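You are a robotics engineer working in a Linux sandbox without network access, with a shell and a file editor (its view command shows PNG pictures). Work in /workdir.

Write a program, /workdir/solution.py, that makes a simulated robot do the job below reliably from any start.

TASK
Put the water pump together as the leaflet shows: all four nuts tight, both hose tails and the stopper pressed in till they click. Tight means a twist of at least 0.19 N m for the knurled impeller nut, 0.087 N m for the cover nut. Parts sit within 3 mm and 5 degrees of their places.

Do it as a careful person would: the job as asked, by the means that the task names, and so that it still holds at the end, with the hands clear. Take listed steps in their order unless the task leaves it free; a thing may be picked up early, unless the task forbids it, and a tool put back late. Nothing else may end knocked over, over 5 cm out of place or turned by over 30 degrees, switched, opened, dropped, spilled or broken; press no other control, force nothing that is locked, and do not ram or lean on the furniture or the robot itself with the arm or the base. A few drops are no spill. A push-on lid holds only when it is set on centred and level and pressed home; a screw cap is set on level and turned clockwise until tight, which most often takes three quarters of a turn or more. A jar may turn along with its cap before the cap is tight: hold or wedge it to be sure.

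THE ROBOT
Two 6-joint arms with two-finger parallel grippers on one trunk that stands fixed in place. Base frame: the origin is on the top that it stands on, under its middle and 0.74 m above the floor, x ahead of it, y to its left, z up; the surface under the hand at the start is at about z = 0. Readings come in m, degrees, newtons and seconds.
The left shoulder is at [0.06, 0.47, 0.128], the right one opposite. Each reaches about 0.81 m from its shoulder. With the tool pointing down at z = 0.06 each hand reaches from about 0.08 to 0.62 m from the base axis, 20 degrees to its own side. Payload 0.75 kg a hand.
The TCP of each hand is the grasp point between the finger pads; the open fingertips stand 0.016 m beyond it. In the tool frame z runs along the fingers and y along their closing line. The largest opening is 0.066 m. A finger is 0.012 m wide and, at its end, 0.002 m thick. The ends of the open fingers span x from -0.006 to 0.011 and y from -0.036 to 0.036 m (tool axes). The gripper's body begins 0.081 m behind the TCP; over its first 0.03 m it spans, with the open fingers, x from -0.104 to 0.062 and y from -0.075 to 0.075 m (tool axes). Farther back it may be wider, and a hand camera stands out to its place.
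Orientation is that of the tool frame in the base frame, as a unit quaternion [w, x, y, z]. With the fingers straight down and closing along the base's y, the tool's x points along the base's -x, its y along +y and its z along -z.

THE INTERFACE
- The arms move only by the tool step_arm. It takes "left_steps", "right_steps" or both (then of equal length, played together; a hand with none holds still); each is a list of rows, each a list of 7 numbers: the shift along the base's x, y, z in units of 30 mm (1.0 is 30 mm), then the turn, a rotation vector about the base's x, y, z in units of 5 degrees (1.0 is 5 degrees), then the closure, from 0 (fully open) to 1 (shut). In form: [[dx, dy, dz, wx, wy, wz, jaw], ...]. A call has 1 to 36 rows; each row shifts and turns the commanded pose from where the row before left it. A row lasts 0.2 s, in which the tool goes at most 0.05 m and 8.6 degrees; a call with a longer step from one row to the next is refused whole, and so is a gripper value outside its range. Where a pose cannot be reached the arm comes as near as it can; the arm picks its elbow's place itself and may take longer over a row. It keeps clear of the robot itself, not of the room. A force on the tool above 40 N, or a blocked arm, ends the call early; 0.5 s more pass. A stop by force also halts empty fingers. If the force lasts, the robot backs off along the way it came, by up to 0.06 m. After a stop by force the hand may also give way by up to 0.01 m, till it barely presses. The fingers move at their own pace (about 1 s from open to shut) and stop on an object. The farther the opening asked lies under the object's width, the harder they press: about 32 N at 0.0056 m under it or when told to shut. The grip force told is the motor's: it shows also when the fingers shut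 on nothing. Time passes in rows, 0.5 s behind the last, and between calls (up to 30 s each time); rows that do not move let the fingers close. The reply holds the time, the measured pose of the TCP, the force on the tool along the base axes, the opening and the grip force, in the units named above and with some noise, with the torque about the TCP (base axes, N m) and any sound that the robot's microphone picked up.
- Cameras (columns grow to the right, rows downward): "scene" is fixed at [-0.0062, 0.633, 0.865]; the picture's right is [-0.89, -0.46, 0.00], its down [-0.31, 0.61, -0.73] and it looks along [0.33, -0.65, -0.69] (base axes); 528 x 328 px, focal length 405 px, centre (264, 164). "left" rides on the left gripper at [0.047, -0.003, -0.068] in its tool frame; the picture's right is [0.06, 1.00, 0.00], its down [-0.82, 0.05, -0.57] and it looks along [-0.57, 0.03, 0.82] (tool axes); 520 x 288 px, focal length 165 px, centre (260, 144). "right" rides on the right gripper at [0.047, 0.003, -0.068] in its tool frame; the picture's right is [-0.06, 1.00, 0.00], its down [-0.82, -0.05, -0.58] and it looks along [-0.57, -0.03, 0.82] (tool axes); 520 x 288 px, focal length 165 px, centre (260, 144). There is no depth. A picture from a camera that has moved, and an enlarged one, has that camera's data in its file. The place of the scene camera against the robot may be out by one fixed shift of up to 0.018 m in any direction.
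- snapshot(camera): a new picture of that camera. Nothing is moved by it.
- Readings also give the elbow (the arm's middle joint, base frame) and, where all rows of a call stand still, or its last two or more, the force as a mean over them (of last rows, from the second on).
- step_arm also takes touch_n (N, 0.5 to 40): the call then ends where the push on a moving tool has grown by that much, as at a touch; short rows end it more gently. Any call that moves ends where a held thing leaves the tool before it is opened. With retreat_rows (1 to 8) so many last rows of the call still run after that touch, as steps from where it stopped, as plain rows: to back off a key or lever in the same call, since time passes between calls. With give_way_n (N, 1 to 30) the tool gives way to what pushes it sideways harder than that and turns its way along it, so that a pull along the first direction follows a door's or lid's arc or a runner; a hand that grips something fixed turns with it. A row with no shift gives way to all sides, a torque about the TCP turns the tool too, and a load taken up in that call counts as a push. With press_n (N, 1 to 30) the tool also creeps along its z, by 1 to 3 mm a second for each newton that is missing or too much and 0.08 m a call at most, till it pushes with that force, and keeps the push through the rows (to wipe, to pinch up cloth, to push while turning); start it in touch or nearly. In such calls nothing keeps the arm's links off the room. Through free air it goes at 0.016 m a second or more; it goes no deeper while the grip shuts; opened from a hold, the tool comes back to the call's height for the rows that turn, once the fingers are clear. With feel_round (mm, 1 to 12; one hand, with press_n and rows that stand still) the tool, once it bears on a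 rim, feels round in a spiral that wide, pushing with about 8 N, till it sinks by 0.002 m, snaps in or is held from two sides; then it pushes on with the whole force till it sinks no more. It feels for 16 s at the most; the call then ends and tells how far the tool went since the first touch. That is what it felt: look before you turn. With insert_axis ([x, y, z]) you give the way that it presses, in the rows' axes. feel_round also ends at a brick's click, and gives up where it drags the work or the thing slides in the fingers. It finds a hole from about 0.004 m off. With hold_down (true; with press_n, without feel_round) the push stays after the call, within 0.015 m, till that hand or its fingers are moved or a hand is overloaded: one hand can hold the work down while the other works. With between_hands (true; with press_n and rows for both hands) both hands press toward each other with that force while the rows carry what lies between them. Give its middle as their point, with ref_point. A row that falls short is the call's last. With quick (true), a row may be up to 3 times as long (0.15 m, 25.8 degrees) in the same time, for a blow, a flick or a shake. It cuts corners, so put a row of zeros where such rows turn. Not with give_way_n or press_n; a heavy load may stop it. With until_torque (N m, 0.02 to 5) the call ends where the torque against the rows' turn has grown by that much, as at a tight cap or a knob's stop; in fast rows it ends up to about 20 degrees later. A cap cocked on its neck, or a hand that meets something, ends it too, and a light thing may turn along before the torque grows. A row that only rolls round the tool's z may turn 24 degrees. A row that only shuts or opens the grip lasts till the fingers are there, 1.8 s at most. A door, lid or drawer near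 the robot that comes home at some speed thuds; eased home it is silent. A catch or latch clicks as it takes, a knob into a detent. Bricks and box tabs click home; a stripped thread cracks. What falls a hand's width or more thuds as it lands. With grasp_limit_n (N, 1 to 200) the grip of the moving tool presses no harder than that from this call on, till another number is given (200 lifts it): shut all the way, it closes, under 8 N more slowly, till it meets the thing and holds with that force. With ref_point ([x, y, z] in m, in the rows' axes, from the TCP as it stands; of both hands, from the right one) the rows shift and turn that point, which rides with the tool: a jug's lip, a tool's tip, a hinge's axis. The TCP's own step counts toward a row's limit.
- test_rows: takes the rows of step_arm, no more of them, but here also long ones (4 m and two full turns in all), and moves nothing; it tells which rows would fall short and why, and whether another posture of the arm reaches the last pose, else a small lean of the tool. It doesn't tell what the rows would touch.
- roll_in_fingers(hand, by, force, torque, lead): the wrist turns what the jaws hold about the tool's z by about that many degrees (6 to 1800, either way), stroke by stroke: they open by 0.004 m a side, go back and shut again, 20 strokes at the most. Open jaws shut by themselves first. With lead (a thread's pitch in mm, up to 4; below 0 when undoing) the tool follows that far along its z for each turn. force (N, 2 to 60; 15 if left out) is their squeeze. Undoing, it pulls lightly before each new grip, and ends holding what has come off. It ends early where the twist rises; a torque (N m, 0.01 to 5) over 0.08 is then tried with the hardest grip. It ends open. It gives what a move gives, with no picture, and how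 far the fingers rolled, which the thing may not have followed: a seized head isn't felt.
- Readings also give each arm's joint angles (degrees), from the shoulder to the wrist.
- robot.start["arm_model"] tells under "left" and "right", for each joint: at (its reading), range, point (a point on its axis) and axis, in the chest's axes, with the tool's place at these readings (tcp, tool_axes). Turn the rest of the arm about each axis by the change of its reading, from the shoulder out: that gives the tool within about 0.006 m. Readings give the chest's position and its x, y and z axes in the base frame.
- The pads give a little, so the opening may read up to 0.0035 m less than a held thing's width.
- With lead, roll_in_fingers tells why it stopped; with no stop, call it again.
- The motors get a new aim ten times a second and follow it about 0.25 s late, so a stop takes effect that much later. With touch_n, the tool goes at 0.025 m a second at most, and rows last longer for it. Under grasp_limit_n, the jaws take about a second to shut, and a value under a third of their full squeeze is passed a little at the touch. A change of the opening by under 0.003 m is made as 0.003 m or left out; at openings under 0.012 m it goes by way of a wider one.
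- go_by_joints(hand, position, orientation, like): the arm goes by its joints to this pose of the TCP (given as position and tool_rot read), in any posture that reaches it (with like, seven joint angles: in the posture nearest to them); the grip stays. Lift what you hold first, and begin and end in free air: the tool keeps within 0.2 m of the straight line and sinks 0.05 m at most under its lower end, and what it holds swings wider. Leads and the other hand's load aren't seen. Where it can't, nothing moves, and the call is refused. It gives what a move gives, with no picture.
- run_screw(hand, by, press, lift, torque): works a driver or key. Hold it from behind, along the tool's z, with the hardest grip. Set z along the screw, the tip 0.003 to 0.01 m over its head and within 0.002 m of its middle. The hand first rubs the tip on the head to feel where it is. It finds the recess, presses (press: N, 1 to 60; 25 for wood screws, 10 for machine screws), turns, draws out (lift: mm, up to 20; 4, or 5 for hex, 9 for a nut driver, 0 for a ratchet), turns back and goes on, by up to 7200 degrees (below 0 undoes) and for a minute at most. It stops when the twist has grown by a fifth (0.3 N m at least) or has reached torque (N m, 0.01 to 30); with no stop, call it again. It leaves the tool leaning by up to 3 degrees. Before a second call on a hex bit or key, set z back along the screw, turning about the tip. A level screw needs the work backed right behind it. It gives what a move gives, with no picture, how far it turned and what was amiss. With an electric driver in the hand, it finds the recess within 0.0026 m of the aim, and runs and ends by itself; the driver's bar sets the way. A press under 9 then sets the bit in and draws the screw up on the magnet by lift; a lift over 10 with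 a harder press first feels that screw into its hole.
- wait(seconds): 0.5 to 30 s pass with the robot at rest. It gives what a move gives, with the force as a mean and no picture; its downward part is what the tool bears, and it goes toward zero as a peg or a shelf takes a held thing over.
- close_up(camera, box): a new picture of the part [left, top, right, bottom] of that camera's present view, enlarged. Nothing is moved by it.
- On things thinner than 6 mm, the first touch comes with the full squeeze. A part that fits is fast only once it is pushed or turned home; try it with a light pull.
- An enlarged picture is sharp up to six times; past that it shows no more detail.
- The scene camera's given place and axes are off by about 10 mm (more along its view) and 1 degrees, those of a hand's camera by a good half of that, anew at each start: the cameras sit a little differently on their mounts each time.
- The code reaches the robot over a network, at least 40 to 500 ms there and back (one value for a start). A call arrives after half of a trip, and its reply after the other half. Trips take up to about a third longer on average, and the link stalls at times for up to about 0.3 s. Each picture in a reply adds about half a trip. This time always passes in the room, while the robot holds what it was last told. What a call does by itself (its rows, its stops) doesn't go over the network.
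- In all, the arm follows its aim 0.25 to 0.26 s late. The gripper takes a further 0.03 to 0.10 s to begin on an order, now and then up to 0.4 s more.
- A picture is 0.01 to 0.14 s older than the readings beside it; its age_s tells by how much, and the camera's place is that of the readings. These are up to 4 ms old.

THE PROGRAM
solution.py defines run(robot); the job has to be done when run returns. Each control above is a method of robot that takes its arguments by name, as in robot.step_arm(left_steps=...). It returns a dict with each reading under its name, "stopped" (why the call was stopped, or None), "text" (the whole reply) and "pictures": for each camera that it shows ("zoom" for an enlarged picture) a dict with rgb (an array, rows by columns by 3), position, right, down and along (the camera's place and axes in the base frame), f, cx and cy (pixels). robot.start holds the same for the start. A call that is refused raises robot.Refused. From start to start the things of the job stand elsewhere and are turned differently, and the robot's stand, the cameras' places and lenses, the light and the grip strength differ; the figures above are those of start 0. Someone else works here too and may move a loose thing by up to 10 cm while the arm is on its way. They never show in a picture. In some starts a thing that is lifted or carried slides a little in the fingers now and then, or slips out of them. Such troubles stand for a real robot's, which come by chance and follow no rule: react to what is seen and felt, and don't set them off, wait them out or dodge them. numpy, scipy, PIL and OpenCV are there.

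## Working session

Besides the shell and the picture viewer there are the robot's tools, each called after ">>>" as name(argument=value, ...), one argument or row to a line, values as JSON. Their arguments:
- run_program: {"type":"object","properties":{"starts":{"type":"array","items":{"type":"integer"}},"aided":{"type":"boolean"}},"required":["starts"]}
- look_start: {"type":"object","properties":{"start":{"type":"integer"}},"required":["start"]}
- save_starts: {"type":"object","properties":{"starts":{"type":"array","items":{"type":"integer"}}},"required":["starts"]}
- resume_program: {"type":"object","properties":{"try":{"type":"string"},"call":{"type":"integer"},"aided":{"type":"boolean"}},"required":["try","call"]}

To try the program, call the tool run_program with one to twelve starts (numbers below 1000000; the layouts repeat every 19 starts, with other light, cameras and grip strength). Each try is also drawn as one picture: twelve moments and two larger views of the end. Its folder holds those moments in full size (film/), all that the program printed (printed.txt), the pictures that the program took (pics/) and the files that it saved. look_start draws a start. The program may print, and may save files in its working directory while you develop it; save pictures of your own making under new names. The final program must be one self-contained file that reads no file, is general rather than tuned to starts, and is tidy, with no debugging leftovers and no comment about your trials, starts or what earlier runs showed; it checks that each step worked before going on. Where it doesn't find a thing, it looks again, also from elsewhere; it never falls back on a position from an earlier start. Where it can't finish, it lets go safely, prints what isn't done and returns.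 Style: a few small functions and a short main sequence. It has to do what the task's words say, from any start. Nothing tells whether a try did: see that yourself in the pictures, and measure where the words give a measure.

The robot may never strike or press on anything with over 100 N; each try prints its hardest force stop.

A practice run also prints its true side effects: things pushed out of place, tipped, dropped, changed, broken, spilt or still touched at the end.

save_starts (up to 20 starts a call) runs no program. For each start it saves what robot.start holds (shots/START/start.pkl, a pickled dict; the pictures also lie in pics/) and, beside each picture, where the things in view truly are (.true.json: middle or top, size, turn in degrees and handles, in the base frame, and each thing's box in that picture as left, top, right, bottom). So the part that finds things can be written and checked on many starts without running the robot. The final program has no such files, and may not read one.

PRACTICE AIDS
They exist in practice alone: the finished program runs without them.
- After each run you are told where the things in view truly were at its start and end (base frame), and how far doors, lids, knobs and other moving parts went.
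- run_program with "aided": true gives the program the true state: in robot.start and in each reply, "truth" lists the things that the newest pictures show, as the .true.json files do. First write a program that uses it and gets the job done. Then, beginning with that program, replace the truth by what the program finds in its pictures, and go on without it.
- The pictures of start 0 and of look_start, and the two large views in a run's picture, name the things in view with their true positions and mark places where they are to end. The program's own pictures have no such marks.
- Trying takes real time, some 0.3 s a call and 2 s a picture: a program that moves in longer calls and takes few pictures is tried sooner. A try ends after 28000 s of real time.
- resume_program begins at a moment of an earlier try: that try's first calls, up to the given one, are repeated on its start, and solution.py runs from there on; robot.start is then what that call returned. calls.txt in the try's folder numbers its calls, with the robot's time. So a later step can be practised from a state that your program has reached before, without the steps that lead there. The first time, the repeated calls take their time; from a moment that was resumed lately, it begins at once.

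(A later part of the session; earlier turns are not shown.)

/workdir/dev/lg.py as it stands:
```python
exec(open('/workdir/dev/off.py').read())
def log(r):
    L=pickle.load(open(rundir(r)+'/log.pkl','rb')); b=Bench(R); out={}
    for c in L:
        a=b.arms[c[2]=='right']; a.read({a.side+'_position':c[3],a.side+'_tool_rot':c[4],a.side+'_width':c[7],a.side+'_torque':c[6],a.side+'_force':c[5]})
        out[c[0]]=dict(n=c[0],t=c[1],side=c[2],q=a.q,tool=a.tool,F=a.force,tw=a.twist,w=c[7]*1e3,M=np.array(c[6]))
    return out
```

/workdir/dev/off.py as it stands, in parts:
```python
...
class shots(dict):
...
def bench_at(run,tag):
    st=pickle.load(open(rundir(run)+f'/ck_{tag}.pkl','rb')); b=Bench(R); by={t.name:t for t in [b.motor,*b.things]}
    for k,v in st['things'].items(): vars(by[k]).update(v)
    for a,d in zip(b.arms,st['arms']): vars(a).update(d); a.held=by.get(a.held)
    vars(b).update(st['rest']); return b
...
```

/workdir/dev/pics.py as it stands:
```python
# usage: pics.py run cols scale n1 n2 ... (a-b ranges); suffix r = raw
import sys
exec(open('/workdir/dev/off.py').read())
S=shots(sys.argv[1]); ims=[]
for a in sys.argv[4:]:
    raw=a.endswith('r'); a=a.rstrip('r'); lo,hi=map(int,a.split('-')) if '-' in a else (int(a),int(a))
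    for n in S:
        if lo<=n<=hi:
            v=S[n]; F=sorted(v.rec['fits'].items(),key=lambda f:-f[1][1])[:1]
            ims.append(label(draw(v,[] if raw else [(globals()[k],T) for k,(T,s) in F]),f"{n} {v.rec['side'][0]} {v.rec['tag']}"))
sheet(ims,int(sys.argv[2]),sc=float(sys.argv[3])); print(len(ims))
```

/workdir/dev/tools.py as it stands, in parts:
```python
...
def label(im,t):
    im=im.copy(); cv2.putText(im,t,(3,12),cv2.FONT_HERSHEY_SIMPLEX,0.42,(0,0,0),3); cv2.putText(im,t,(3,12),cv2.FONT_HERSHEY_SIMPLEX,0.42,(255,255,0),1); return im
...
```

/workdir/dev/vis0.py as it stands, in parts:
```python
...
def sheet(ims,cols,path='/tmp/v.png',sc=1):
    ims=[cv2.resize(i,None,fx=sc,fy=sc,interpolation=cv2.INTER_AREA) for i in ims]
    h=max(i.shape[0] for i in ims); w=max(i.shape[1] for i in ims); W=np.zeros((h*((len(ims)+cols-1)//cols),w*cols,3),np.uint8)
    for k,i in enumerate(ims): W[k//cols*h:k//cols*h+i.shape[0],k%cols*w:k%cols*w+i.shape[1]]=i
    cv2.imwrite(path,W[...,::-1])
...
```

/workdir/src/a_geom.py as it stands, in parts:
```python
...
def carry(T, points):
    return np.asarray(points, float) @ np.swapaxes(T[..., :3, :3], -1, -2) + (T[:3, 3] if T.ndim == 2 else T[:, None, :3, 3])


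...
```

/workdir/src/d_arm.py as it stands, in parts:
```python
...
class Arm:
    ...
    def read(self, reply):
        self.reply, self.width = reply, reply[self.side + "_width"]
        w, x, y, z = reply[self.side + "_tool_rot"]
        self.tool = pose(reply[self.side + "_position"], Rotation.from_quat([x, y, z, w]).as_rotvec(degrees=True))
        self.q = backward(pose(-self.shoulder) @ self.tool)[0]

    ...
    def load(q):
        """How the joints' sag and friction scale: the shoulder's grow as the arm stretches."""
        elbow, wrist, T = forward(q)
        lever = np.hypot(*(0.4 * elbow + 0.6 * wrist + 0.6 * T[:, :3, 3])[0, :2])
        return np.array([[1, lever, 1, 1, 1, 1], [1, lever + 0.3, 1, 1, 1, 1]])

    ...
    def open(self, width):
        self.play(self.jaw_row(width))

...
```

View /tmp/v.png

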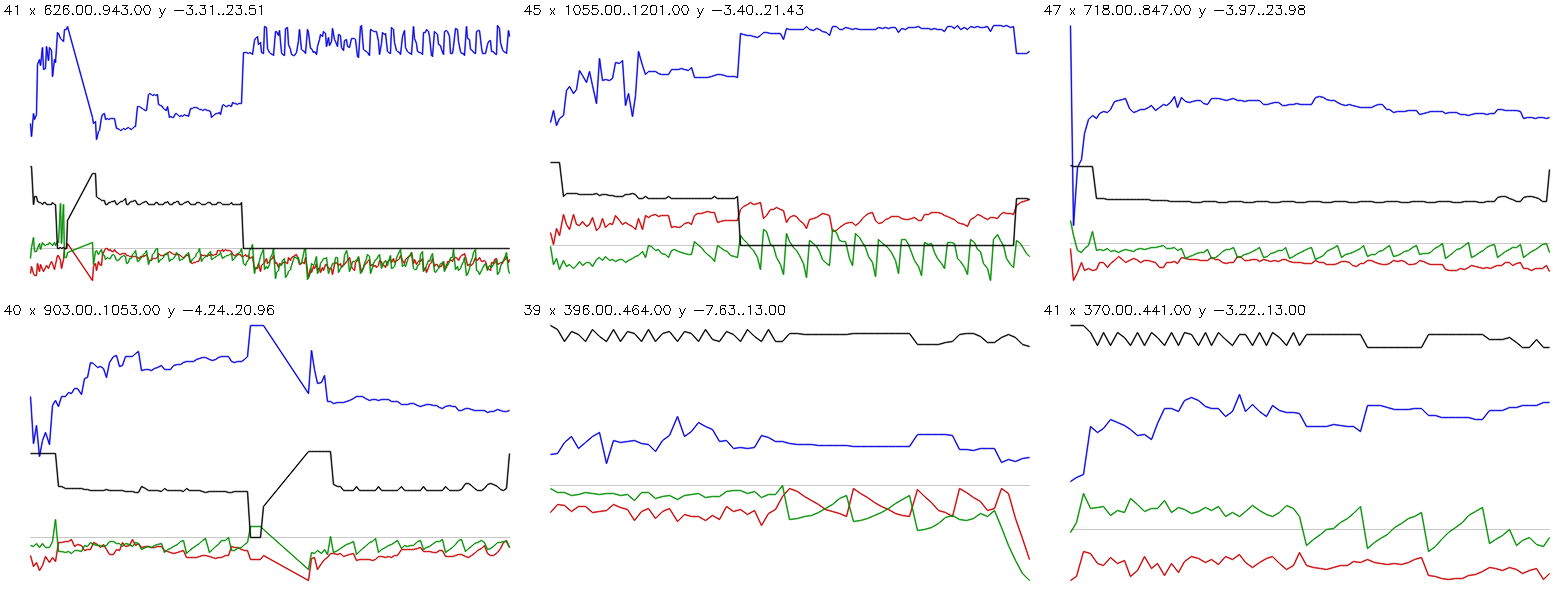

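```bash
cd /workdir && W=150 dev/tr 39 549 590; echo; W=150 dev/tr 39 692 770 'sight'; echo; W=150 dev/tr 43 1065 1152 'come_clear'
```

```text
 549 height_over_seat l gasket 0.89 [0.1 0.7 -0.1 -0.2 0] true[-1 1 0] tilt 0/0
 549 CK 5 t 1159.0 real 2186
 549 #### cover
 549 plan cover 0 right lean 0/0 tip [0 0 56] open 74 RELAY [272.6 -124.8 12]
 549 pick cover
 553 sight r cover 24 0.85 [-0.1 0 0.2 -0.2 0.1] true[3 1 0] tilt 0/0
 555 sight r cover 24 0.83 [-0.1 0.1 -0.2 0 0] true[3 1 0] tilt 0/0
 557 arrive r [0.6 0.2 0 0 -0.2] x2
 558 shut r 200 61.6
 560 sight r cover 24 0.82 [1.7 -1.2 0.2 0 0.1] true[3 1 0] tilt 1/0
 560 set_down r
 563 arrive r [0.6 1.3 -0.1 0.7 -0.1] x2
 567 touch_down r 5.08 85.6/-3 85.2/0 85.2/4 84.2/4
 567 release r
 570 plan cover 0 left lean 31/30 tip [2 0 56.5] open 74
 570 pick cover
 574 sight l cover 24 0.82 [1 0.6 1.1 1.2 -0.4] true[1 1 -1] tilt 0/0
 576 sight l cover 24 0.79 [0 0.1 -0.2 0 0] true[1 1 0] tilt 0/0
 579 arrive l [0 -0.3 0.5 -0.1 -0.1] x3
 580 shut l 200 61.6
 582 sight l cover 24 0.76 [0.2 -0.1 0.5 0.1 -0.1] true[1 1 0] tilt 1/1
 582 put_on l cover
 582 line_up l cover
 583 STOP step_arm stopped in row 4 (left hand): the arm was blocked; the commanded pose is now the measured one
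 583 !! play Failed('the left arm was held up')
 583 come_clear l
 585 set_down l

 692 set_down l
 700 arrive l [0.7 -0.3 1.7 -0.5 -0.4] x6
 704 touch_down l 3.3 94.6/-4 91.5/-4 91.1/-3 91.0/-3
 704 release l
 707 come_clear r
 709 sweep [271.4 -126.8 46.7]
 712 examine [268.5 -135.2] 9512 3 0
 714 recognise cover [269.2 -134.6] 9429 3 0.78 [270.5 -125.8 46.4] true[1 1 0] tilt 0/0
 714 plan cover 1.33 left lean 30/30 tip [2 0 56.5] open 74
 714 pick cover
 723 arrive l [0.6 0.2 -1.1 0.2 -0.2] x3
 724 shut l 200 61.6
 726 put_on l cover
 726 line_up l cover
 740 arrive l 0.3 1.8 [0.3 -0.2 0.9 -0.2 -0.2] x8
 744 touch_down l 3.15 240.1/-1 239.5/-4 237.8/-4 236.9/-3
 744 probe l cover [-0.1 0 0] False [0.2 -0.1 -0.1 0.5 0.3] F[-1.6 2.5 -2.9]
 746 arrive l 0.3 1.8 [0 0.3 1 0 -0.1] x1
 750 touch_down l 2.97 239.1/0 238.1/-8 238.2/-2 236.5/-1
 750 probe l cover [-0.4 0 0] False [-0.1 -0.4 -0.4 0.3 0.1] F[0 1 -1.2]
 756 arrive l 0.3 1.8 [0 0 -0.6 -0.1 0.1] x5
 760 touch_down l 4.61 240.2/-6 238.4/-3 237.4/-1 233.9/-6
 761 probe l cover [0.1 -0.2 0] True [0.6 -1.3 -3.3 0.6 -0.1] F[-1.4 5.4 -5.5]
 764 release l
 767 secure cover
 767 inspect cover
 770 height_over_seat l cover 0.82 [-0.8 0.7 0.2 -0.1 0] true[-1 1 0] tilt 0/0
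 770 CK 6 t 1655.4 real 2995
 770 #### cover nut 1
 770 plan cover nut 1 0 right lean 28/60 tip [1.7 0 10] open 24
 770 pick cover nut 1

1065 height_over_seat l gasket 0.91 [-0.2 0.2 -0.5 -0.4 -0.4] true[-4 0 0] tilt 0/0
1065 CK 5 t 2216.6 real 3193
1065 #### cover
1065 plan cover 0 right lean 6/0 tip [0 0 56] open 74 RELAY [293.7 -215 12]
1065 pick cover
1069 sight r cover 24 0.87 [-0.1 0.1 -0.3 0 0] true[0 -1 0] tilt 6/5
1071 sight r cover 24 0.84 [0.1 -0.1 0.2 0.1 0] true[0 -1 0] tilt 6/6
1072 STOP step_arm stopped in row 7 (right hand): the force on the tool passed its limit at 53 N (the readings are from after the stop); the commanded
1072 !! play Failed('the right arm was held up')
1077 sweep [294.5 -358.3 40.2]
1080 examine [284.1 -350.2] 9788 3 0
1082 recognise cover [284.6 -350.3] 9654 3 0.73 [294.4 -357.9 40.4] true[0 -1 0] tilt 6/6
1082 plan cover 0.333 right lean 6/0 tip [0 0 56] open 74 RELAY [295.1 -136.1 12]
1082 pick cover
1085 sight r cover 24 0.85 [0.3 -0.3 -0.2 0.1 0.1] true[-1 -1 0] tilt 6/6
1087 sight r cover 24 0.84 [-0.2 -0.1 0 0 0] true[0 -1 0] tilt 6/6
1088 STOP step_arm stopped in row 8 (right hand): the force on the tool passed its limit at 47 N (the readings are from after the stop); the commanded
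1088 !! play Failed('the right arm was held up')
1093 sweep [294.5 -358.3 40.3]
1096 examine [303.6 -354.8] 9614 3 0
1098 recognise cover [303.6 -355.4] 9512 3 0.71 [294.9 -358.4 40.1] true[-1 -1 0] tilt 6/6
1098 plan cover 0.667 right lean 19/15 tip [1 0 56.1] open 74 RELAY [446.9 -229.2 12]
1098 pick cover
1101 sight r cover 24 0.88 [-0.4 0 0.1 0 -0.1] true[0 -1 0] tilt 6/6
1103 sight r cover 24 0.85 [0 0.1 -0.1 0 -0.1] true[0 -1 0] tilt 6/6
1108 arrive r [-0.5 -0.3 0.2 -0.2 -0.1] x5
1109 shut r 200 61.6
1111 sight r cover 24 0.86 [0.5 0.2 0 0.1 0.1] true[-1 0 0] tilt 6/5
1111 set_down r
1115 arrive r [-2.1 1.1 -2.2 -0.1 0.6] x3
1116 touch_down r 7.15 91.1/9
1116 release r
1119 plan cover 0.667 right lean 0/0 tip [0 0 56] open 74 RELAY [279.6 -171.6 12]
1119 pick cover
1122 sight r cover 24 0.84 [9.9 -1 1.4 -2 -7.9] true[-2 0 0] tilt 9/8
1124 sight r cover 24 0.83 [0.1 -0.4 0 -0.1 -0.1] true[-2 0 0] tilt 9/8
1125 arrive r [-0.6 -0.1 0.6 -0.1 0.1] x1
1126 shut r 200 61.6
1128 sight r cover 24 0.81 [-0.1 -0.3 0.1 -0.3 0] true[-2 0 0] tilt 8/7
1128 set_down r
1130 arrive r [1.4 0.4 0.8 0.3 -0.3] x1
1133 touch_down r 4.2 88.2/1 88.0/7 87.8/10
1133 release r
1136 plan cover 0.667 left lean 30/30 tip [2 0 56.5] open 74
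1136 pick cover
1140 sight l cover 24 0.79 [3.8 1.4 -2.8 0.4 -0.6] true[-3 1 -1] tilt 0/0
1142 sight l cover 24 0.76 [0 0.3 -0.3 0.1 0.1] true[-3 0 -1] tilt 0/0
1146 arrive l [0.4 0.4 -1.1 0.4 -0.1] x4
1147 shut l 200 61.6
1149 sight l cover 24 0.75 [-0.6 0 -0.1 0.1 0.1] true[-4 0 -1] tilt 1/1
1149 put_on l cover
1149 line_up l cover
1150 STOP step_arm stopped in row 6 (left hand): the force on the tool passed its limit at 40 N (the readings are from after the stop); the commanded 
1150 !! play Failed('the left arm was held up')
1151 set_down l
```

```bash
cd /workdir && cat > /tmp/t.py <<'E'
exec(open('/workdir/dev/lg.py').read())
for r,ns in(('39',(569,570,571,572,573,581,583,584)),('43',(1070,1072,1086,1088,1135,1136,1137,1138,1139,1148,1150))):
    L=log(r)
    for n in ns:
        if n in L: c=L[n]; print(r,n,c['side'],c['tool'][:3,3]*1e3,c['q'].round(0),c['F'],c['w'])
E
python3 /tmp/t.py; python3 dev/pics.py 43 3 0.8 1071 1087 1140r 1149r 1122r; cp /tmp/v.png /tmp/v2.png;  ls runs/044_start43/film; grep -c . runs/044_start43/calls.txt
```

```text
39 569 right [ 268.  -120.8   84.4] [ 59.  25.  89.   1.  66. -37.] [-0.8 -3.  -2.6] 66.0
39 570 right [ 268.  -121.7  115.1] [ 59.  23.  85.   1.  71. -37.] [-0.2 -0.5 -6. ] 66.0
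39 571 left [275.6 515.9 320.6] [ 12. -22.  92.  -0.  95.   0.] [1.5 0.7 2.9] 66.0
39 572 right [ 274.3 -514.4  321.2] [-12. -22.  92.  -0.  96.   0.] [ 4.7 -0.4  4.9] 66.0
39 573 left [270.6 -93.1 126.2] [-66.  43.  58. -13.  50.  14.] [ 0.3 -1.6  5. ] 66.0
39 581 left [ 274.8 -116.9  107.9] [-67.  50.  48. -11.  54.  11.] [  0.5  -0.4 -11.7] 61.6
39 583 left [ 267.6 -103.9  107.4] [-68.  50.  48.  -9.  59.   7.] [-0.6  1.9 -4.1] 61.6
39 584 left [ 267.7 -103.8  107.3] [-68.  50.  48.  -9.  59.   7.] [-1.3  3.7 -4. ] 61.6
43 1070 right [ 298.6 -364.7   97. ] [ 20.  -3. 120.   6.  61.  46.] [1.7 0.6 4.2] 66.0
43 1072 right [ 299.7 -363.5   90.4] [ 20.  -2. 121.   5.  59.  47.] [-2.6 -1.2  2.5] 66.0
43 1086 right [ 294.8 -362.7  102.5] [  21.   -4.  120.    6.   62. -133.] [ 1.1 -0.2  4.2] 66.0
43 1088 right [ 295.2 -362.3   90.3] [  21.   -3.  122.    6.   58. -132.] [-2.7 -1.1  4.8] 66.0
43 1135 right [ 277.4 -169.7   87.8] [ 55.  20.  96.  -1.  65. -57.] [-0.5 -0.4 -2.8] 66.0
43 1136 right [ 280.1 -165.8  120.4] [ 55.  18.  92.  -1.  71. -57.] [-0.5 -0.4 -6.7] 66.0
43 1137 left [272.4 508.4 319. ] [ 10. -22.  93.   0.  95.  -2.] [2.1 1.4 4. ] 65.5
43 1138 right [ 276.2 -515.3  326.9] [-12. -22.  91.   0.  95.  -0.] [ 1.9  0.8 -6.5] 66.0
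43 1139 left [ 269.1 -145.1  129. ] [-72.  55.  35.   3.  60.  -8.] [-1.8  6.4  0.8] 65.5
43 1148 left [ 277.6 -163.7  105. ] [-72.  64.  22.   3.  65.  -8.] [-7.6 23.  -8.7] 61.6
43 1150 left [ 256.8 -160.7  119.2] [-74.  64.  18.   4.  71. -12.] [-4.2 14.3 -5.6] 61.6
5
00_0s.png
01_68s.png
02_131s.png
03_218s.png
04_359s.png
05_553s.png
06_901s.png
07_1118s.png
08_1386s.png
09_1711s.png
10_2106s.png
11_2497s.png
1205
```

View /tmp/v2.png

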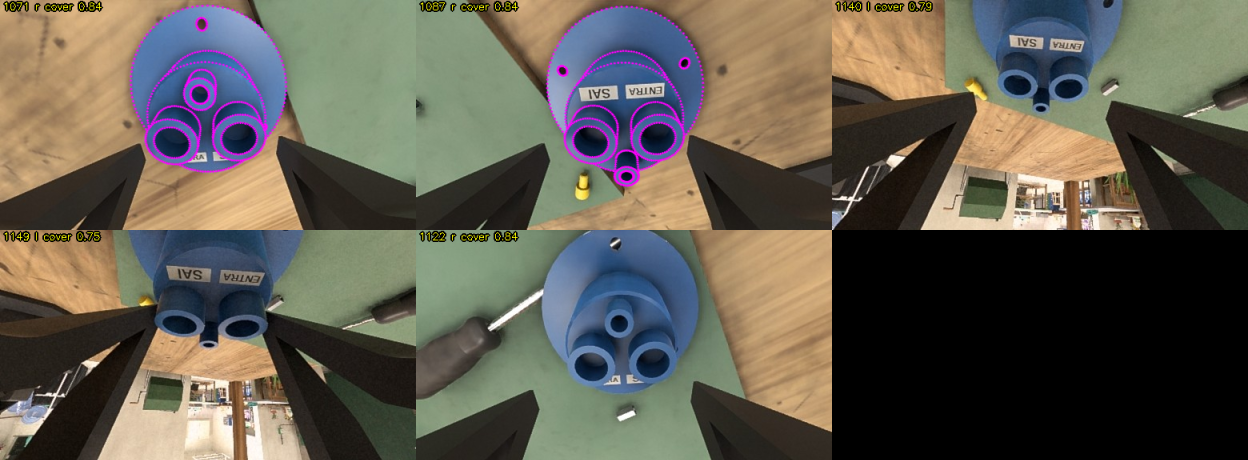

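View /workdir/runs/044_start43/film.png

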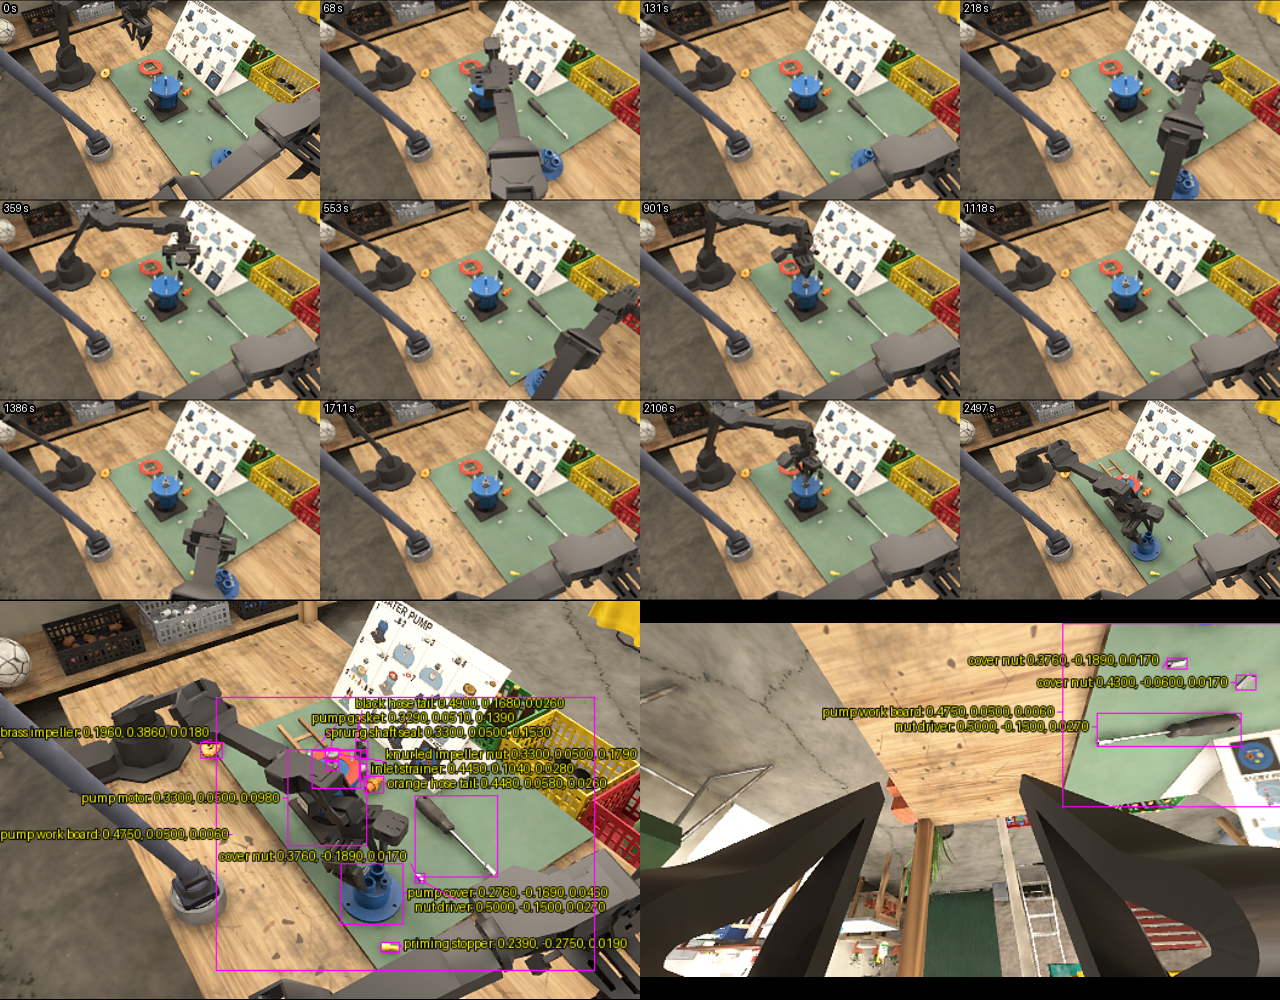

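```bash
cd /workdir && sed -n '581,584p' runs/044_start39/calls.txt | cut -c1-600; cat > /tmp/t.py <<'E'
exec(open('/workdir/dev/lg.py').read())
L=log('39')
for n in [579,580,581,583,584,585,586,587,616,618,653,655,689,691,724,725,727,729,730,732]:
    if n in L: c=L[n]; print(n,c['t'],c['side'],c['tool'][:3,3]*1e3,c['q'].round(1),c['F'])
for r in('39','41','43','45','47'):
    B=bench_at(r,'5'); print(r,[(a.sag[1:3],a.friction[1:3]) for a in B.arms])
B=bench_at('43','5'); print((B.balls[B.balls[:,1]<0]*1e3).round().astype(int).tolist())
E
python3 /tmp/t.py
```

```text
581 1241.2 s step_arm
582 1241.5 s close_up
583 1243.9 s step_arm
584 1244.9 s step_arm
579 1237.5 left [ 275.9 -116.8   88.3] [-67.   50.1  52.2 -11.6  48.9  12.3] [ 0.5  1.5 -0.6]
580 1238.9 left [ 276.  -117.9   89. ] [-67.1  50.1  52.1 -11.4  48.7  12.3] [ 0.1  2.7 -0.5]
581 1241.2 left [ 274.8 -116.9  107.9] [-67.1  50.   48.3 -11.   54.   11.2] [  0.5  -0.4 -11.7]
583 1243.9 left [ 267.6 -103.9  107.4] [-67.6  49.5  47.8  -8.9  59.3   7.2] [-0.6  1.9 -4.1]
584 1244.9 left [ 267.7 -103.8  107.3] [-67.6  49.5  47.8  -9.1  59.3   7.3] [-1.3  3.7 -4. ]
585 1246.9 left [ 266.8 -100.8  113.8] [-67.6  49.4  46.4  -8.6  61.9   6.4] [ -1.9   2.7 -10.9]
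586 1248.1 left [ 273.3 -115.2  112.3] [-67.3  49.5  48.1 -10.1  55.   10.2] [  6.2 -14.8  -3.4]
587 1249.0 left [ 273.6 -114.7  108.3] [-67.1  49.6  48.7 -10.8  54.4  11.4] [  7.  -17.8  -3.8]
616 1317.1 left [ 275.4 -116.5  111.5] [-67.   50.   47.5 -10.9  55.1  11. ] [ 3.6 -6.9 -9.5]
618 1320.0 left [ 272.8 -106.1  112.2] [-67.5  48.9  48.4  -8.3  57.4   4.5] [ 0.4 -3.9 -0.9]
653 1399.3 left [ 274.8 -115.4  106.3] [-67.1  49.8  48.7 -10.6  54.   10.8] [  0.2  -2.  -10.9]
655 1402.2 left [ 268.9 -120.2  122.4] [-68.1  49.4  46.6  -9.1  55.6   6.1] [-1.   1.8 -3.5]
689 1481.4 left [ 274.1 -114.8  109.1] [-67.2  49.7  48.3 -10.4  54.7  10.3] [  0.6  -0.8 -11.8]
691 1484.4 left [ 261.3 -110.2  122.5] [-68.9  48.8  46.5  -6.9  59.5   2.1] [ 1.1 -4.6 -1.7]
724 1561.6 left [ 274.4 -116.8   90. ] [-67.2  49.8  52.4 -11.2  48.8  11.3] [-0.2  2.6  0.1]
725 1564.0 left [ 273.4 -115.   109.7] [-67.2  49.5  48.8 -10.7  54.3  10.3] [  0.8  -1.  -11.4]
727 1570.0 left [223.8  17.3 262.8] [-80.4  32.8  46.1  25.6  96.1 -79.8] [ -0.8  14.2 -11.9]
730 1576.4 left [324.9  57.7 259.5] [-66.6  29.9  51.3  23.4  88.  -69. ] [ 0.9 -1.1 -1.4]
39 [(array([-2.07, -0.32]), array([1.11, 0.51])), (array([-2.15, -0.09]), array([1.3 , 0.53]))]
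41 [(array([-2.47, -0.12]), array([1.39, 0.61])), (array([-3.05,  0.02]), array([1.5, 0.6]))]
43 [(array([-3.25,  0.48]), array([1.46, 0.18])), (array([-0.07, -1.77]), array([0.94, 0.88]))]
45 [(array([-3.98,  0.66]), array([1.5 , 0.64])), (array([-1.73, -0.63]), array([1.24, 0.59]))]
47 [(array([-2.21, -0.42]), array([1.24, 0.58])), (array([-2.16, -0.55]), array([1.35, 0.52]))]
[]
```

```bash
cd /workdir && cat > /tmp/t.py <<'E'
exec(open('/workdir/dev/lg.py').read())
for r in('39','40','41','43','45','46','47','48'):
  for k in(0,1):
    s=''
    for t in ['cal',*'01234567']:
        try: a=bench_at(r,t).arms[k]; s+=' %.1f/%.1f,%.1f/%.1f'%(a.sag[1],a.friction[1],a.sag[2],a.friction[2])
        except FileNotFoundError: pass
    print(r,'lr'[k],s)
for r in('39','40','41','43','45','46','47','48'):
    B=bench_at(r,'0'); p=carry(inv(B.site),B.balls[:,:3]); print(r,len(p),(p[:,1]<-.05).sum(),np.array(B.board[1])*1e3,np.array(B.board[2])*1e3,[round(float(t.score),2) for t in B.things])
E
python3 /tmp/t.py
```

```text
39 l  -2.0/1.1,-0.4/0.5 -1.7/1.2,-0.4/0.5 -2.0/1.2,-0.2/0.5 -2.1/1.1,-0.3/0.5 -2.0/1.2,-0.4/0.4 -1.9/1.1,-0.6/0.4 -2.1/1.1,-0.3/0.5 -2.0/1.1,-0.6/0.5 -0.9/1.4,-1.4/0.5
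39 r  -2.2/1.2,-0.4/0.6 -2.2/1.3,-0.1/0.5 -2.2/1.3,-0.1/0.5 -2.2/1.3,-0.1/0.5 -2.2/1.3,-0.1/0.5 -2.2/1.3,-0.1/0.5 -2.2/1.3,-0.1/0.5 -6.7/1.7,0.8/0.4 -7.3/1.9,1.2/0.6
40 l  -1.9/1.3,-0.6/0.6 -1.7/1.4,-0.7/0.7 -1.8/1.5,-0.6/0.7 -1.8/1.5,-0.6/0.7 -1.8/1.5,-0.6/0.7 -1.8/1.5,-0.6/0.7 -1.8/1.5,-0.6/0.7 -1.8/1.5,-0.6/0.7 -2.9/1.5,-0.2/0.6
40 r  -2.1/1.2,-0.3/0.4 -1.8/1.3,-0.7/0.7 -2.1/1.2,-0.5/0.6 -2.1/1.3,-0.6/0.5 -2.2/1.3,-0.5/0.5 -2.3/1.3,-0.3/0.6 -2.8/1.2,-0.0/0.7 -2.9/1.1,0.1/0.6 -2.8/1.1,0.0/0.6
41 l  -2.1/1.3,-0.5/0.5 -1.8/1.4,-0.7/0.7 -2.1/1.3,-0.5/0.7 -2.5/1.2,-0.3/0.8 -2.5/1.3,-0.2/0.8 -2.5/1.4,0.0/0.7 -2.5/1.4,-0.1/0.6 -2.5/1.4,-0.0/0.6 -2.2/1.4,-0.1/0.7
41 r  -2.3/1.2,-0.2/0.5 -3.0/1.5,0.0/0.6 -3.0/1.5,0.0/0.6 -3.0/1.5,0.0/0.6 -3.0/1.5,0.0/0.6 -3.0/1.5,0.0/0.6 -3.0/1.5,0.0/0.6 -3.1/1.5,-0.1/0.6 -3.6/1.6,0.2/0.6
43 l  -2.2/1.3,-0.4/0.5 -3.3/1.6,0.2/0.4 -2.9/1.7,0.0/0.5 -2.8/1.6,0.1/0.5 -3.5/1.6,0.4/0.2 -3.4/1.4,0.7/0.3 -3.3/1.5,0.5/0.2
43 r  -1.6/1.2,-0.7/0.5 -0.6/1.4,-2.0/0.9 -0.6/1.4,-2.0/0.9 -0.6/1.4,-2.0/0.9 -0.5/1.0,-1.7/0.9 -0.1/0.9,-1.8/0.9 -0.1/0.9,-1.8/0.9
45 l  -1.8/1.2,-0.6/0.6 -2.5/1.3,-0.3/0.6 -2.2/1.2,-0.4/0.6 -2.8/1.1,-0.1/0.5 -5.0/1.5,0.4/0.6 -4.4/1.5,0.8/0.7 -4.0/1.5,0.7/0.6 -4.1/1.5,0.7/0.5 -3.2/1.3,0.5/0.5
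45 r  -2.0/1.1,-0.6/0.4 -2.6/1.3,-0.3/0.5 -2.6/1.3,-0.3/0.5 -2.4/1.2,-0.3/0.5 -1.6/1.2,-0.7/0.7 -1.7/1.2,-0.6/0.6 -1.7/1.2,-0.6/0.6 -1.2/1.3,-1.1/0.5 -1.1/1.1,-1.0/0.6
46 l  -2.0/1.2,-0.6/0.5 -2.6/1.5,-0.3/0.6 -2.9/1.6,-0.4/0.6 -3.1/1.6,-0.4/0.5 -3.2/1.7,-0.5/0.5 -3.1/1.6,-0.4/0.5 -3.2/1.5,-0.2/0.4
46 r  -2.0/1.1,-0.4/0.5 -2.3/1.2,-0.1/0.6 -2.2/1.3,-0.1/0.6 -2.4/1.2,-0.0/0.6 -2.1/1.2,-0.1/0.6 -2.1/1.1,-0.1/0.5 -2.1/1.1,-0.1/0.5
47 l  -2.1/1.2,-0.4/0.6 -1.9/1.3,-0.5/0.6 -2.2/1.2,-0.2/0.6 -2.2/1.2,-0.2/0.7 -2.0/1.2,-0.3/0.6 -1.7/1.3,-0.4/0.6 -2.2/1.2,-0.4/0.6 -2.3/1.3,-0.7/0.4 -2.9/1.1,-0.2/0.6
47 r  -2.3/1.3,-0.3/0.4 -2.2/1.3,-0.6/0.5 -2.2/1.3,-0.6/0.5 -2.2/1.3,-0.6/0.5 -2.2/1.3,-0.6/0.5 -2.2/1.3,-0.6/0.5 -2.2/1.3,-0.6/0.5 -2.8/1.3,-0.5/0.6 -2.8/1.3,-0.5/0.6
48 l  -2.5/1.2,-0.0/0.5 -2.0/1.5,-0.3/0.8 -2.2/1.5,-0.3/0.8 -2.3/1.5,-0.2/0.7 -2.0/1.4,-0.2/0.6 -3.9/1.6,0.3/0.6
48 r  -2.1/1.2,-0.3/0.4 -1.9/1.3,-0.3/0.6 -2.1/1.3,-0.3/0.7 -2.3/1.3,-0.3/0.4 -1.9/1.2,-0.5/0.4 -2.3/1.3,-0.1/0.6
39 108 55 [80.02  0.17  0.  ] [210.37 350.01  12.  ] [0.78, 0.76, 0.6, 0.71, 0.95, 0.82, 0.73, 0.71, 0.67, 0.7, 0.67, 0.82, 0.7]
40 227 101 [142.89  -0.55   0.  ] [273.42 350.69  12.  ] [0.82, 0.67, 0.75, 0.73, 0.93, 0.78, 0.67, 0.62, 0.0, 0.64, 0.68, 0.71, 0.61]
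41 94 47 [88.28  0.18  0.  ] [218.83 350.15  12.  ] [0.79, 0.67, 0.72, 0.64, 0.91, 0.82, 0.66, 0.64, 0.55, 0.73, 0.53, 0.78, 0.67]
43 115 73 [139.37  -0.51   0.  ] [270.13 350.24  12.  ] [0.81, 0.71, 0.0, 0.66, 0.85, 0.74, 0.65, 0.61, 0.6, 0.89, 0.6, 0.64, 0.71]
45 180 102 [144.39  -0.46   0.  ] [274.34 349.81  12.  ] [0.78, 0.72, 0.0, 0.68, 0.71, 0.75, 0.68, 0.64, 0.59, 0.69, 0.69, 0.87, 0.68]
46 101 41 [95.53  0.68  0.  ] [224.92 349.49  12.  ] [0.84, 0.74, 0.67, 0.69, 0.76, 0.83, 0.66, 0.63, 0.52, 0.83, 0.64, 0.83, 0.65]
47 126 47 [103.37   0.06   0.  ] [233.32 350.15  12.  ] [0.77, 0.69, 0.71, 0.7, 0.95, 0.8, 0.73, 0.75, 0.75, 0.85, 0.55, 0.82, 0.67]
48 145 55 [85.04  0.14  0.  ] [214.37 349.23  12.  ] [0.75, 0.74, 0.63, 0.66, 0.79, 0.8, 0.71, 0.63, 0.64, 0.79, 0.65, 0.84, 0.64]
```

```bash
cd /workdir && W=120 dev/tr 43 54 370 | grep -E -A1 "examine \[(1[6-9]|2[0-2])[0-9.]* (3[5-9]|4[01])" | head -12; W=120 dev/tr 45 54 290 | grep -E -A1 "examine \[1[0-6][0-9.]* 3[0-5]" | head; echo; W=120 dev/tr 40 60 384 | grep -E "cover nut" ; python3 - <<'E'
import pickle
T=pickle.load(open('/workdir/dev/truths.pkl','rb'))
print([t['centre'] for t in T[2] if t['name']=='cover nut'])
import numpy as np
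for k in range(19):
    d=[(round(min(np.hypot(t['centre'][0]-.06,abs(t['centre'][1])-.47),9),3),t['name'][:12]) for t in T[k] if 'centre' in t]; e=[(round(float(np.hypot(*t['centre'][:2])),3),t['name'][:12]) for t in T[k] if 'centre' in t]
    print(k,[(float(a),b) for a,b in d if a<.19],[x for x in e if x[0]<.17],sum(t['name']=='cover nut' for t in T[k]),[t['centre'][:2] for t in T[k] if t['name']=='pump motor'])
E
```

```text
 89 examine [212.8 37.8] 601 2 0
 92 recognise ceramic ring [214.4 35.3] 503 2 0.40 [218.7 33.3 5.4] true[111 128 11] tilt 0/3
--
 182 examine [196.7 370.5] 837 5 0
 182 !! take_view Failed('there is no place to look from')
 188 examine [214.3 379.7] 686 5 0
 190 recognise impeller [203.1 389.8] 2055 5 0.35 [198.2 385.8 16.5] true[-2 0 2] tilt 24/19
 190 examine [214.3 379.7] 686 5 2
 192 recognise impeller [203.3 389.7] 2059 5 0.34 [198.2 385.5 16.2] true[-2 0 2] tilt 24/18
--
 198 examine [202.4 391.6] 1815 5 0
 198 !! take_view Failed('there is no place to look from')
 206 examine [125.7 318.5] 1937 5 0
 206 !! take_view Failed('there is no place to look from')

 113 recognise cover nut 3 [210.8 -76.9] 127 2 0.67 [211 -76.5 15.4] true[3 1 2] tilt 90/93
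 125 recognise cover nut 3 [315.8 -274.9] 182 2 0.62 [315.7 -273 14.7] true[4 1 2] tilt 90/90
[[0.32, -0.272, 0.017], [0.214, -0.076, 0.017]]
0 [(0.165, 'black hose t')] [] 3 [[0.33, -0.15]]
1 [] [] 2 [[0.33, 0.05]]
2 [(0.181, 'black hose t')] [] 2 [[0.33, -0.15]]
3 [] [] 3 [[0.33, 0.05]]
4 [] [] 3 [[0.33, 0.0]]
5 [(0.16, 'brass impell')] [] 3 [[0.33, 0.05]]
6 [] [(0.149, 'black hose t')] 3 [[0.28, 0.0]]
7 [(0.161, 'brass impell')] [(0.133, 'sprung shaft'), (0.135, 'cover nut')] 3 [[0.23, 0.0]]
8 [] [(0.126, 'inlet strain')] 2 [[0.28, 0.0]]
9 [(0.168, 'brass impell')] [] 3 [[0.33, 0.15]]
10 [] [] 3 [[0.33, -0.05]]
11 [(0.189, 'brass impell')] [(0.162, 'cover nut')] 3 [[0.28, 0.0]]
12 [(0.173, 'ceramic seal')] [(0.119, 'black hose t')] 2 [[0.28, -0.05]]
13 [(0.183, 'brass impell')] [(0.165, 'cover nut')] 3 [[0.28, 0.05]]
14 [(0.153, 'brass impell')] [] 3 [[0.28, 0.05]]
15 [(0.162, 'cover nut')] [] 1 [[0.33, -0.05]]
16 [] [] 3 [[0.33, 0.05]]
17 [] [(0.162, 'sprung shaft')] 3 [[0.28, 0.0]]
18 [] [(0.144, 'knurled impe')] 2 [[0.28, 0.0]]
```

```bash
cd /workdir && cat > /tmp/t.py <<'E'
exec(open('/workdir/dev/lg.py').read())
S=shots('40'); print({tuple(t['centre']) for n in S if n<400 for t in S.get(n)['truth'] if t['name']=='cover nut'})
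E
python3 /tmp/t.py; python3 dev/pics.py 43 4 0.7 182r 190 192 198r; cp /tmp/v.png /tmp/v2.png; W=140 dev/tr 46 490 545 'come_clear|examine|sweep'; W=140 dev/tr 48 600 625 'come_clear'; python3 dev/pics.py 46 4 0.7 494-500 535-540
```

```text
{(0.187, -0.384, 0.005), (0.32, -0.272, 0.017), (0.214, -0.076, 0.017)}
4
 490 height_over_seat r impeller nut 0.74 [-1 -0.1 0.8 0 -0.4] true[-6 6 -1] tilt 0/0
 490 CK 4 t 1030.9 real 2126
 490 #### gasket
 490 plan gasket 0 left lean 0/0 tip [0 46.8 2.5] open 34
 490 pick gasket
 494 sight l gasket 24 0.97 [0.5 0.3 0.5 0.2 0] true[-13 6 0] tilt 0/0
 496 sight l gasket 24 0.97 [0.1 0.1 -0.4 0 0.1] true[-13 6 0] tilt 0/0
 499 arrive l [-0.7 -0.2 -0.2 0 -0.1] x3
 500 shut l 15 0.0
 501 !! check_hold Failed('the gasket is not in the fingers')
 530 recognise gasket [337.6 245.5] 4205 4 0.86 [363.4 243.3 25.8] true[-13 7 0] tilt 0/0
 532 plan gasket 0.333 left lean 0/0 tip [-12.1 45.2 2.5] open 34
 532 pick gasket
 535 sight l gasket 24 0.97 [0 0.3 -0.5 0 0] true[-13 6 1] tilt 0/0
 537 sight l gasket 24 0.96 [0.1 0.1 0.4 0 0] true[-13 6 0] tilt 0/0
 540 arrive l [-0.1 -0.4 0.2 -0.2 -0.3] x3
 541 shut l 15 0.0
 542 !! check_hold Failed('the gasket is not in the fingers')
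 602 sight l gasket 24 0.90 [0.5 1.9 -3.4 1 1.1] true[-3 -2 1] tilt 1/0
 603 sight l motor 24 0.89 [-0.3 0.4 -0.2 0.1 0.1] 
 612 arrive l 0.3 1.8 [0 -0.5 -1.3 0.6 -0.1] x9
 613 touch_down l 5.33 172.1/2
 614 sight l gasket 24 0.91 [-0.1 0.1 -0.1 0 -0.1] true[-3 -1 1] tilt 1/1
 614 probe l gasket [0 0 0] True [0.7 -0.6 -11.9 0.8 0.4] F[-0.1 0.8 2.5]
 614 release l
 617 secure gasket
 617 inspect gasket
 617 !! take_view Failed('there is no place to look from')
 617 !! take_view Failed('there is no place to look from')
 617 !! take_view Failed('there is no place to look from')
 617 !! inspect Failed('the gasket is not on the pump')
 622 sweep [334.1 -48.6 156.4]
4
```

View /tmp/v2.png

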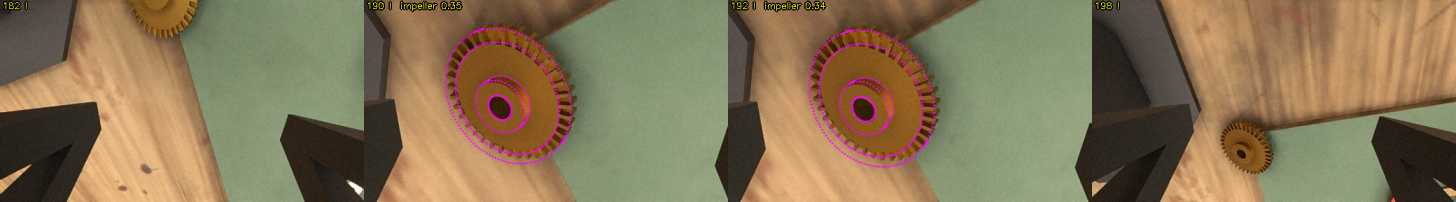

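View /tmp/v.png

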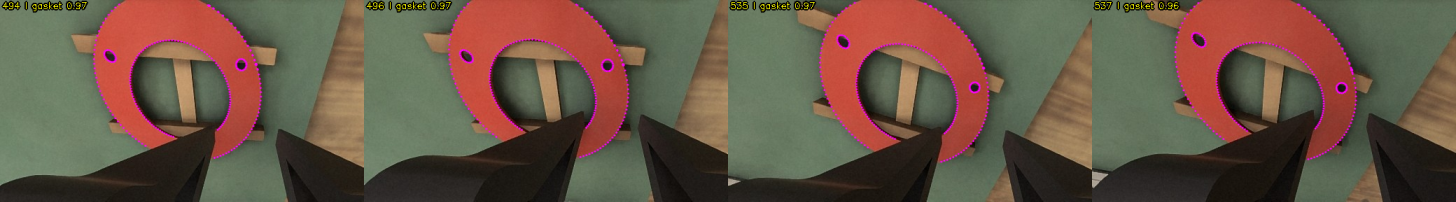

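```bash
cd /workdir && W=135 dev/tr 39 770 947 'come_clear|examine|sweep|line_up|put_on| cover 24' | cut -c1-135 | head -42;  W=135 dev/tr 39 1053 1128 'come_clear|examine|sweep|recogn'; W=135 dev/tr 48 396 435 'come_clear|examine|sweep|recogn'
```

```text
 770 height_over_seat l cover 0.82 [-0.8 0.7 0.2 -0.1 0] true[-1 1 0] tilt 0/0
 770 CK 6 t 1655.4 real 2995
 770 #### cover nut 1
 770 plan cover nut 1 0 right lean 28/60 tip [1.7 0 10] open 24
 770 pick cover nut 1
 775 sight r cover nut 1 24 0.82 [0.4 -0.5 -0.5 -1.2 -3.6] true[2 -1 3] tilt 90/91
 777 sight r cover nut 1 24 0.79 [-0.3 0 0.7 0.2 1.4] true[2 -1 2] tilt 90/90
 781 arrive r [-0.5 -0.2 -0.9 0 -0.2] x4
 782 shut r 200 10.4
 784 sight r cover nut 1 24 0.99 [0.5 0.3 0.3 0.3 0] true[2 0 1] tilt 90/89
 787 sight r cover nut 1 24 0.94 [0 0.1 0 -0.1 -0.1] true[0 0 0] tilt 2/1
 813 arrive r 0.3 1.8 [-3.1 0.1 -7.9 -0.3 1.5] x25
 817 touch_down r 11.9 193.5/4 193.5/5 193.5/6 193.5/8
 817 probe r cover nut 1 [0.2 -0.4 0] False [3.8 2.1 -1.1 -0.2 0.5] F[-4.7 -5.6 7.9]
 843 arrive r 0.3 1.8 [-1.9 -1.1 -9.1 -0.4 1.3] x25
 847 touch_down r 13.1 193.6/-1 193.5/0 193.5/4 193.5/5
 847 probe r cover nut 1 [0.5 -1.3 0] False [4.1 1.3 -1.3 -0.4 -0.4] F[-3.7 -3.1 4.6]
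 873 arrive r 0.3 1.8 [-3.3 -0.3 -9.9 -0.4 1.6] x25
 877 touch_down r 13.9 197.9/1 197.7/4 193.6/1 193.6/4
 877 probe r cover nut 1 [-0.3 0.4 0] False [2.9 1.6 -1.1 -0.3 -0.6] F[2.3 2.2 3.5]
 903 arrive r 0.3 1.8 [-1.7 1.9 -8.6 0.1 1.4] x25
 907 touch_down r 12.6 193.5/4 193.5/8 193.4/6 193.4/8
 907 probe r cover nut 1 [1.1 -2.6 0] False [2.8 -2.9 -1.2 -0.4 0.3] F[0.7 0.4 8.3]
 933 arrive r 0.3 1.8 [-1.4 1.3 -4 0.3 0.9] x25
 937 touch_down r 8.03 195.4/0 192.8/0 192.5/1 188.5/-2
 938 sight r cover nut 1 24 0.91 [0 0 0.4 0.3 0] true[0 1 0] tilt 1/1
 938 probe r cover nut 1 [-0.4 1.4 0] True [1 0.6 -5.7 -1 0.3] F[-10.1 -10.4 -1.6]
 939 release r
 941 TEXT heard: thud ['heard', 'stops so far']
 942 secure cover nut 1
 942 inspect cover nut 1
 946 height_over_seat l cover nut 1 0.38 [-0.8 0.2 -1.1 0 0] true[115 -63 -138] tilt 90/0
 946 screw cover nut 1
1053 CK 7 t 2366.5 real 4204
1053 #### cover nut 2
1053 plan cover nut 2 0 right lean 30/60 tip [0 0 11] open 24
1053 pick cover nut 2
1057 sight r cover nut 2 24 0.71 [0.2 1.1 -0.3 0.6 -0.3] true[1 -1 2] tilt 90/90
1059 sight r cover nut 2 24 0.70 [0.1 -0.4 0.4 0 -0.1] true[0 -1 1] tilt 90/90
1084 arrive r [7.4 9.8 1 1.5 -0.3] x25
1085 shut r 200 0.0
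1086 !! check_hold Failed('the cover nut 2 is not in the fingers')
1095 plan cover nut 2 0.333 right lean 30/60 tip [0 0 11] open 24
1095 pick cover nut 2
1098 sight r cover nut 2 24 0.66 [0.5 0.4 0.7 -0.1 -0.2] true[0 -1 1] tilt 90/89
1100 sight r cover nut 2 24 0.68 [0.1 -0.3 -0.1 -0.1 -0.3] true[0 -1 1] tilt 90/90
1125 arrive r [6.4 8.5 1.5 1.7 -0.6] x25
1126 shut r 200 0.0
1127 STOP step_arm stopped in row 1 (right hand): the held thing left the tool; the commanded pose is now the measured one
1127 !! play Failed('the right arm was held up')
 398 sight r impeller nut 24 0.76 [-1.2 -1.9 0.2 2.2 1.9] true[-2 1 -1] tilt 0/0
 400 sight r impeller nut 24 0.77 [0.1 0.1 -0.9 0.6 0.3] true[-2 1 0] tilt 0/0
 405 arrive r [-0.1 0.1 -1 0.2 0.1] x5
 406 shut r 200 23.2
 407 STOP step_arm stopped in row 8 (right hand): the held thing left the tool; the commanded pose is now the measured one
 407 !! play Failed('the right arm was held up')
 417 plan impeller nut 0.333 right lean 11/15 tip [1 0 4.1] open 38
 417 pick impeller nut
 421 sight r impeller nut 24 0.75 [-0.5 -2.3 0.6 3.7 -0.9] true[-3 1 -1] tilt 0/1
 423 sight r impeller nut 24 0.74 [-0.3 0.1 -1.1 0.5 0.8] true[-2 1 0] tilt 0/0
 430 arrive r [0.2 0 -0.6 -0.3 -0.1] x7
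 431 shut r 200 23.2
 433 sight r impeller nut 24 0.83 [0.2 0.1 -0.5 -0.5 0] true[-2 1 0] tilt 1/0
 433 put_on r impeller nut
 433 line_up r impeller nut
 434 STOP step_arm stopped in row 5 (right hand): the held thing left the tool; the commanded pose is now the measured one
 434 !! play Failed('the right arm was held up')
```

```bash
cd /workdir && cat > /tmp/t.py <<'E'
exec(open('/workdir/dev/lg.py').read())
ims=[]
for r in('39','41','43','46','47','48'):
    B=bench_at(r,'0'); im=np.full((330,520,3),255,np.uint8); f=lambda p:(int(260-p[1]*600),int(200-p[0]*600))
    for g in B.ground: cv2.circle(im,f(g),0,(120,220,120) if g[2]>0 else (240,200,150))
    for b in B.balls: cv2.circle(im,f(carry(inv(B.site),b[:3])),int(b[3]*600+.5),(0,0,0))
    for t in B.things:
        if t.T is not None: cv2.circle(im,f(carry(inv(B.site),t.middle)),int(t.shape.radius*600),(255,0,0))
    ims.append(label(im,r))
sheet(ims,3)
E
python3 /tmp/t.py; W=150 dev/tr 47 500 536 | head -20; W=150 dev/tr 47 925 941
```

```text
 500 height_over_seat l impeller nut 0.77 [0.4 1 0.9 -0.4 0.2] true[-3 -2 -1] tilt 0/0
 500 CK 4 t 1110.0 real 2083
 500 #### gasket
 500 plan gasket 0 left lean 0/0 tip [-33.1 33.1 -1.5] open 34
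 500 pick gasket
 503 sight l gasket 24 0.94 [-0.2 -0.3 -0.2 0.1 0.1] true[-2 -1 1] tilt 0/0
 505 sight l gasket 24 0.94 [0 0.1 0.1 0 0] true[-2 -1 1] tilt 0/0
 509 arrive l [-0.7 -0.4 -0.3 -0.1 -0.2] x4
 510 shut l 15 20.0
 512 sight l gasket 24 0.94 [-2 -1.8 0.4 -0.3 0] true[-2 -1 1] tilt 1/0
 512 put_on l gasket
 512 line_up l gasket
 515 sight l gasket 24 0.92 [0 -0.1 0 0 -0.1] true[-2 -1 0] tilt 0/0
 516 sight l motor 24 0.92 [-0.6 0.1 -0.2 0 -0.1] 
 524 arrive l 0.3 1.8 [0 -0.4 -0.6 0 -0.3] x8
 528 touch_down l 4.57 180.2/-1 179.7/2 179.0/5 174.0/0
 529 sight l gasket 24 0.94 [0 -0.2 0 0.5 0.2] true[-3 -1 1] tilt 2/2
 529 probe l gasket [0 0.1 0] True [0.6 -0.4 -7 1.4 1.4] F[-1.9 2.7 0.1]
 529 release l
 532 secure gasket
 925 release l
 928 secure cover nut 2
 928 inspect cover nut 2
 931 sight l cover 24 0.83 [0.3 -0.2 0 0.1 -0.1] true[-3 -1 0] tilt 0/0
 932 height_over_seat l cover nut 2 0.85 [0.4 -1.1 6 -0.5 0] true[-3 -1 0] tilt 0/0
 932 screw cover nut 2
 935 sight l cover 24 0.83 [-0.2 0.3 0 0 0] true[-3 -1 0] tilt 0/0
 937 height_over_seat l cover nut 2 0.84 [-0.1 -1.7 5.7 -0.4 0] true[-2 -1 1] tilt 0/0
 940 STOP step_arm stopped in row 8 (left hand): the force on the tool passed its limit at 42 N (the readings are from after the stop); the commanded 
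 940 !! play Failed('the left arm was held up')
 940 come_clear l
```

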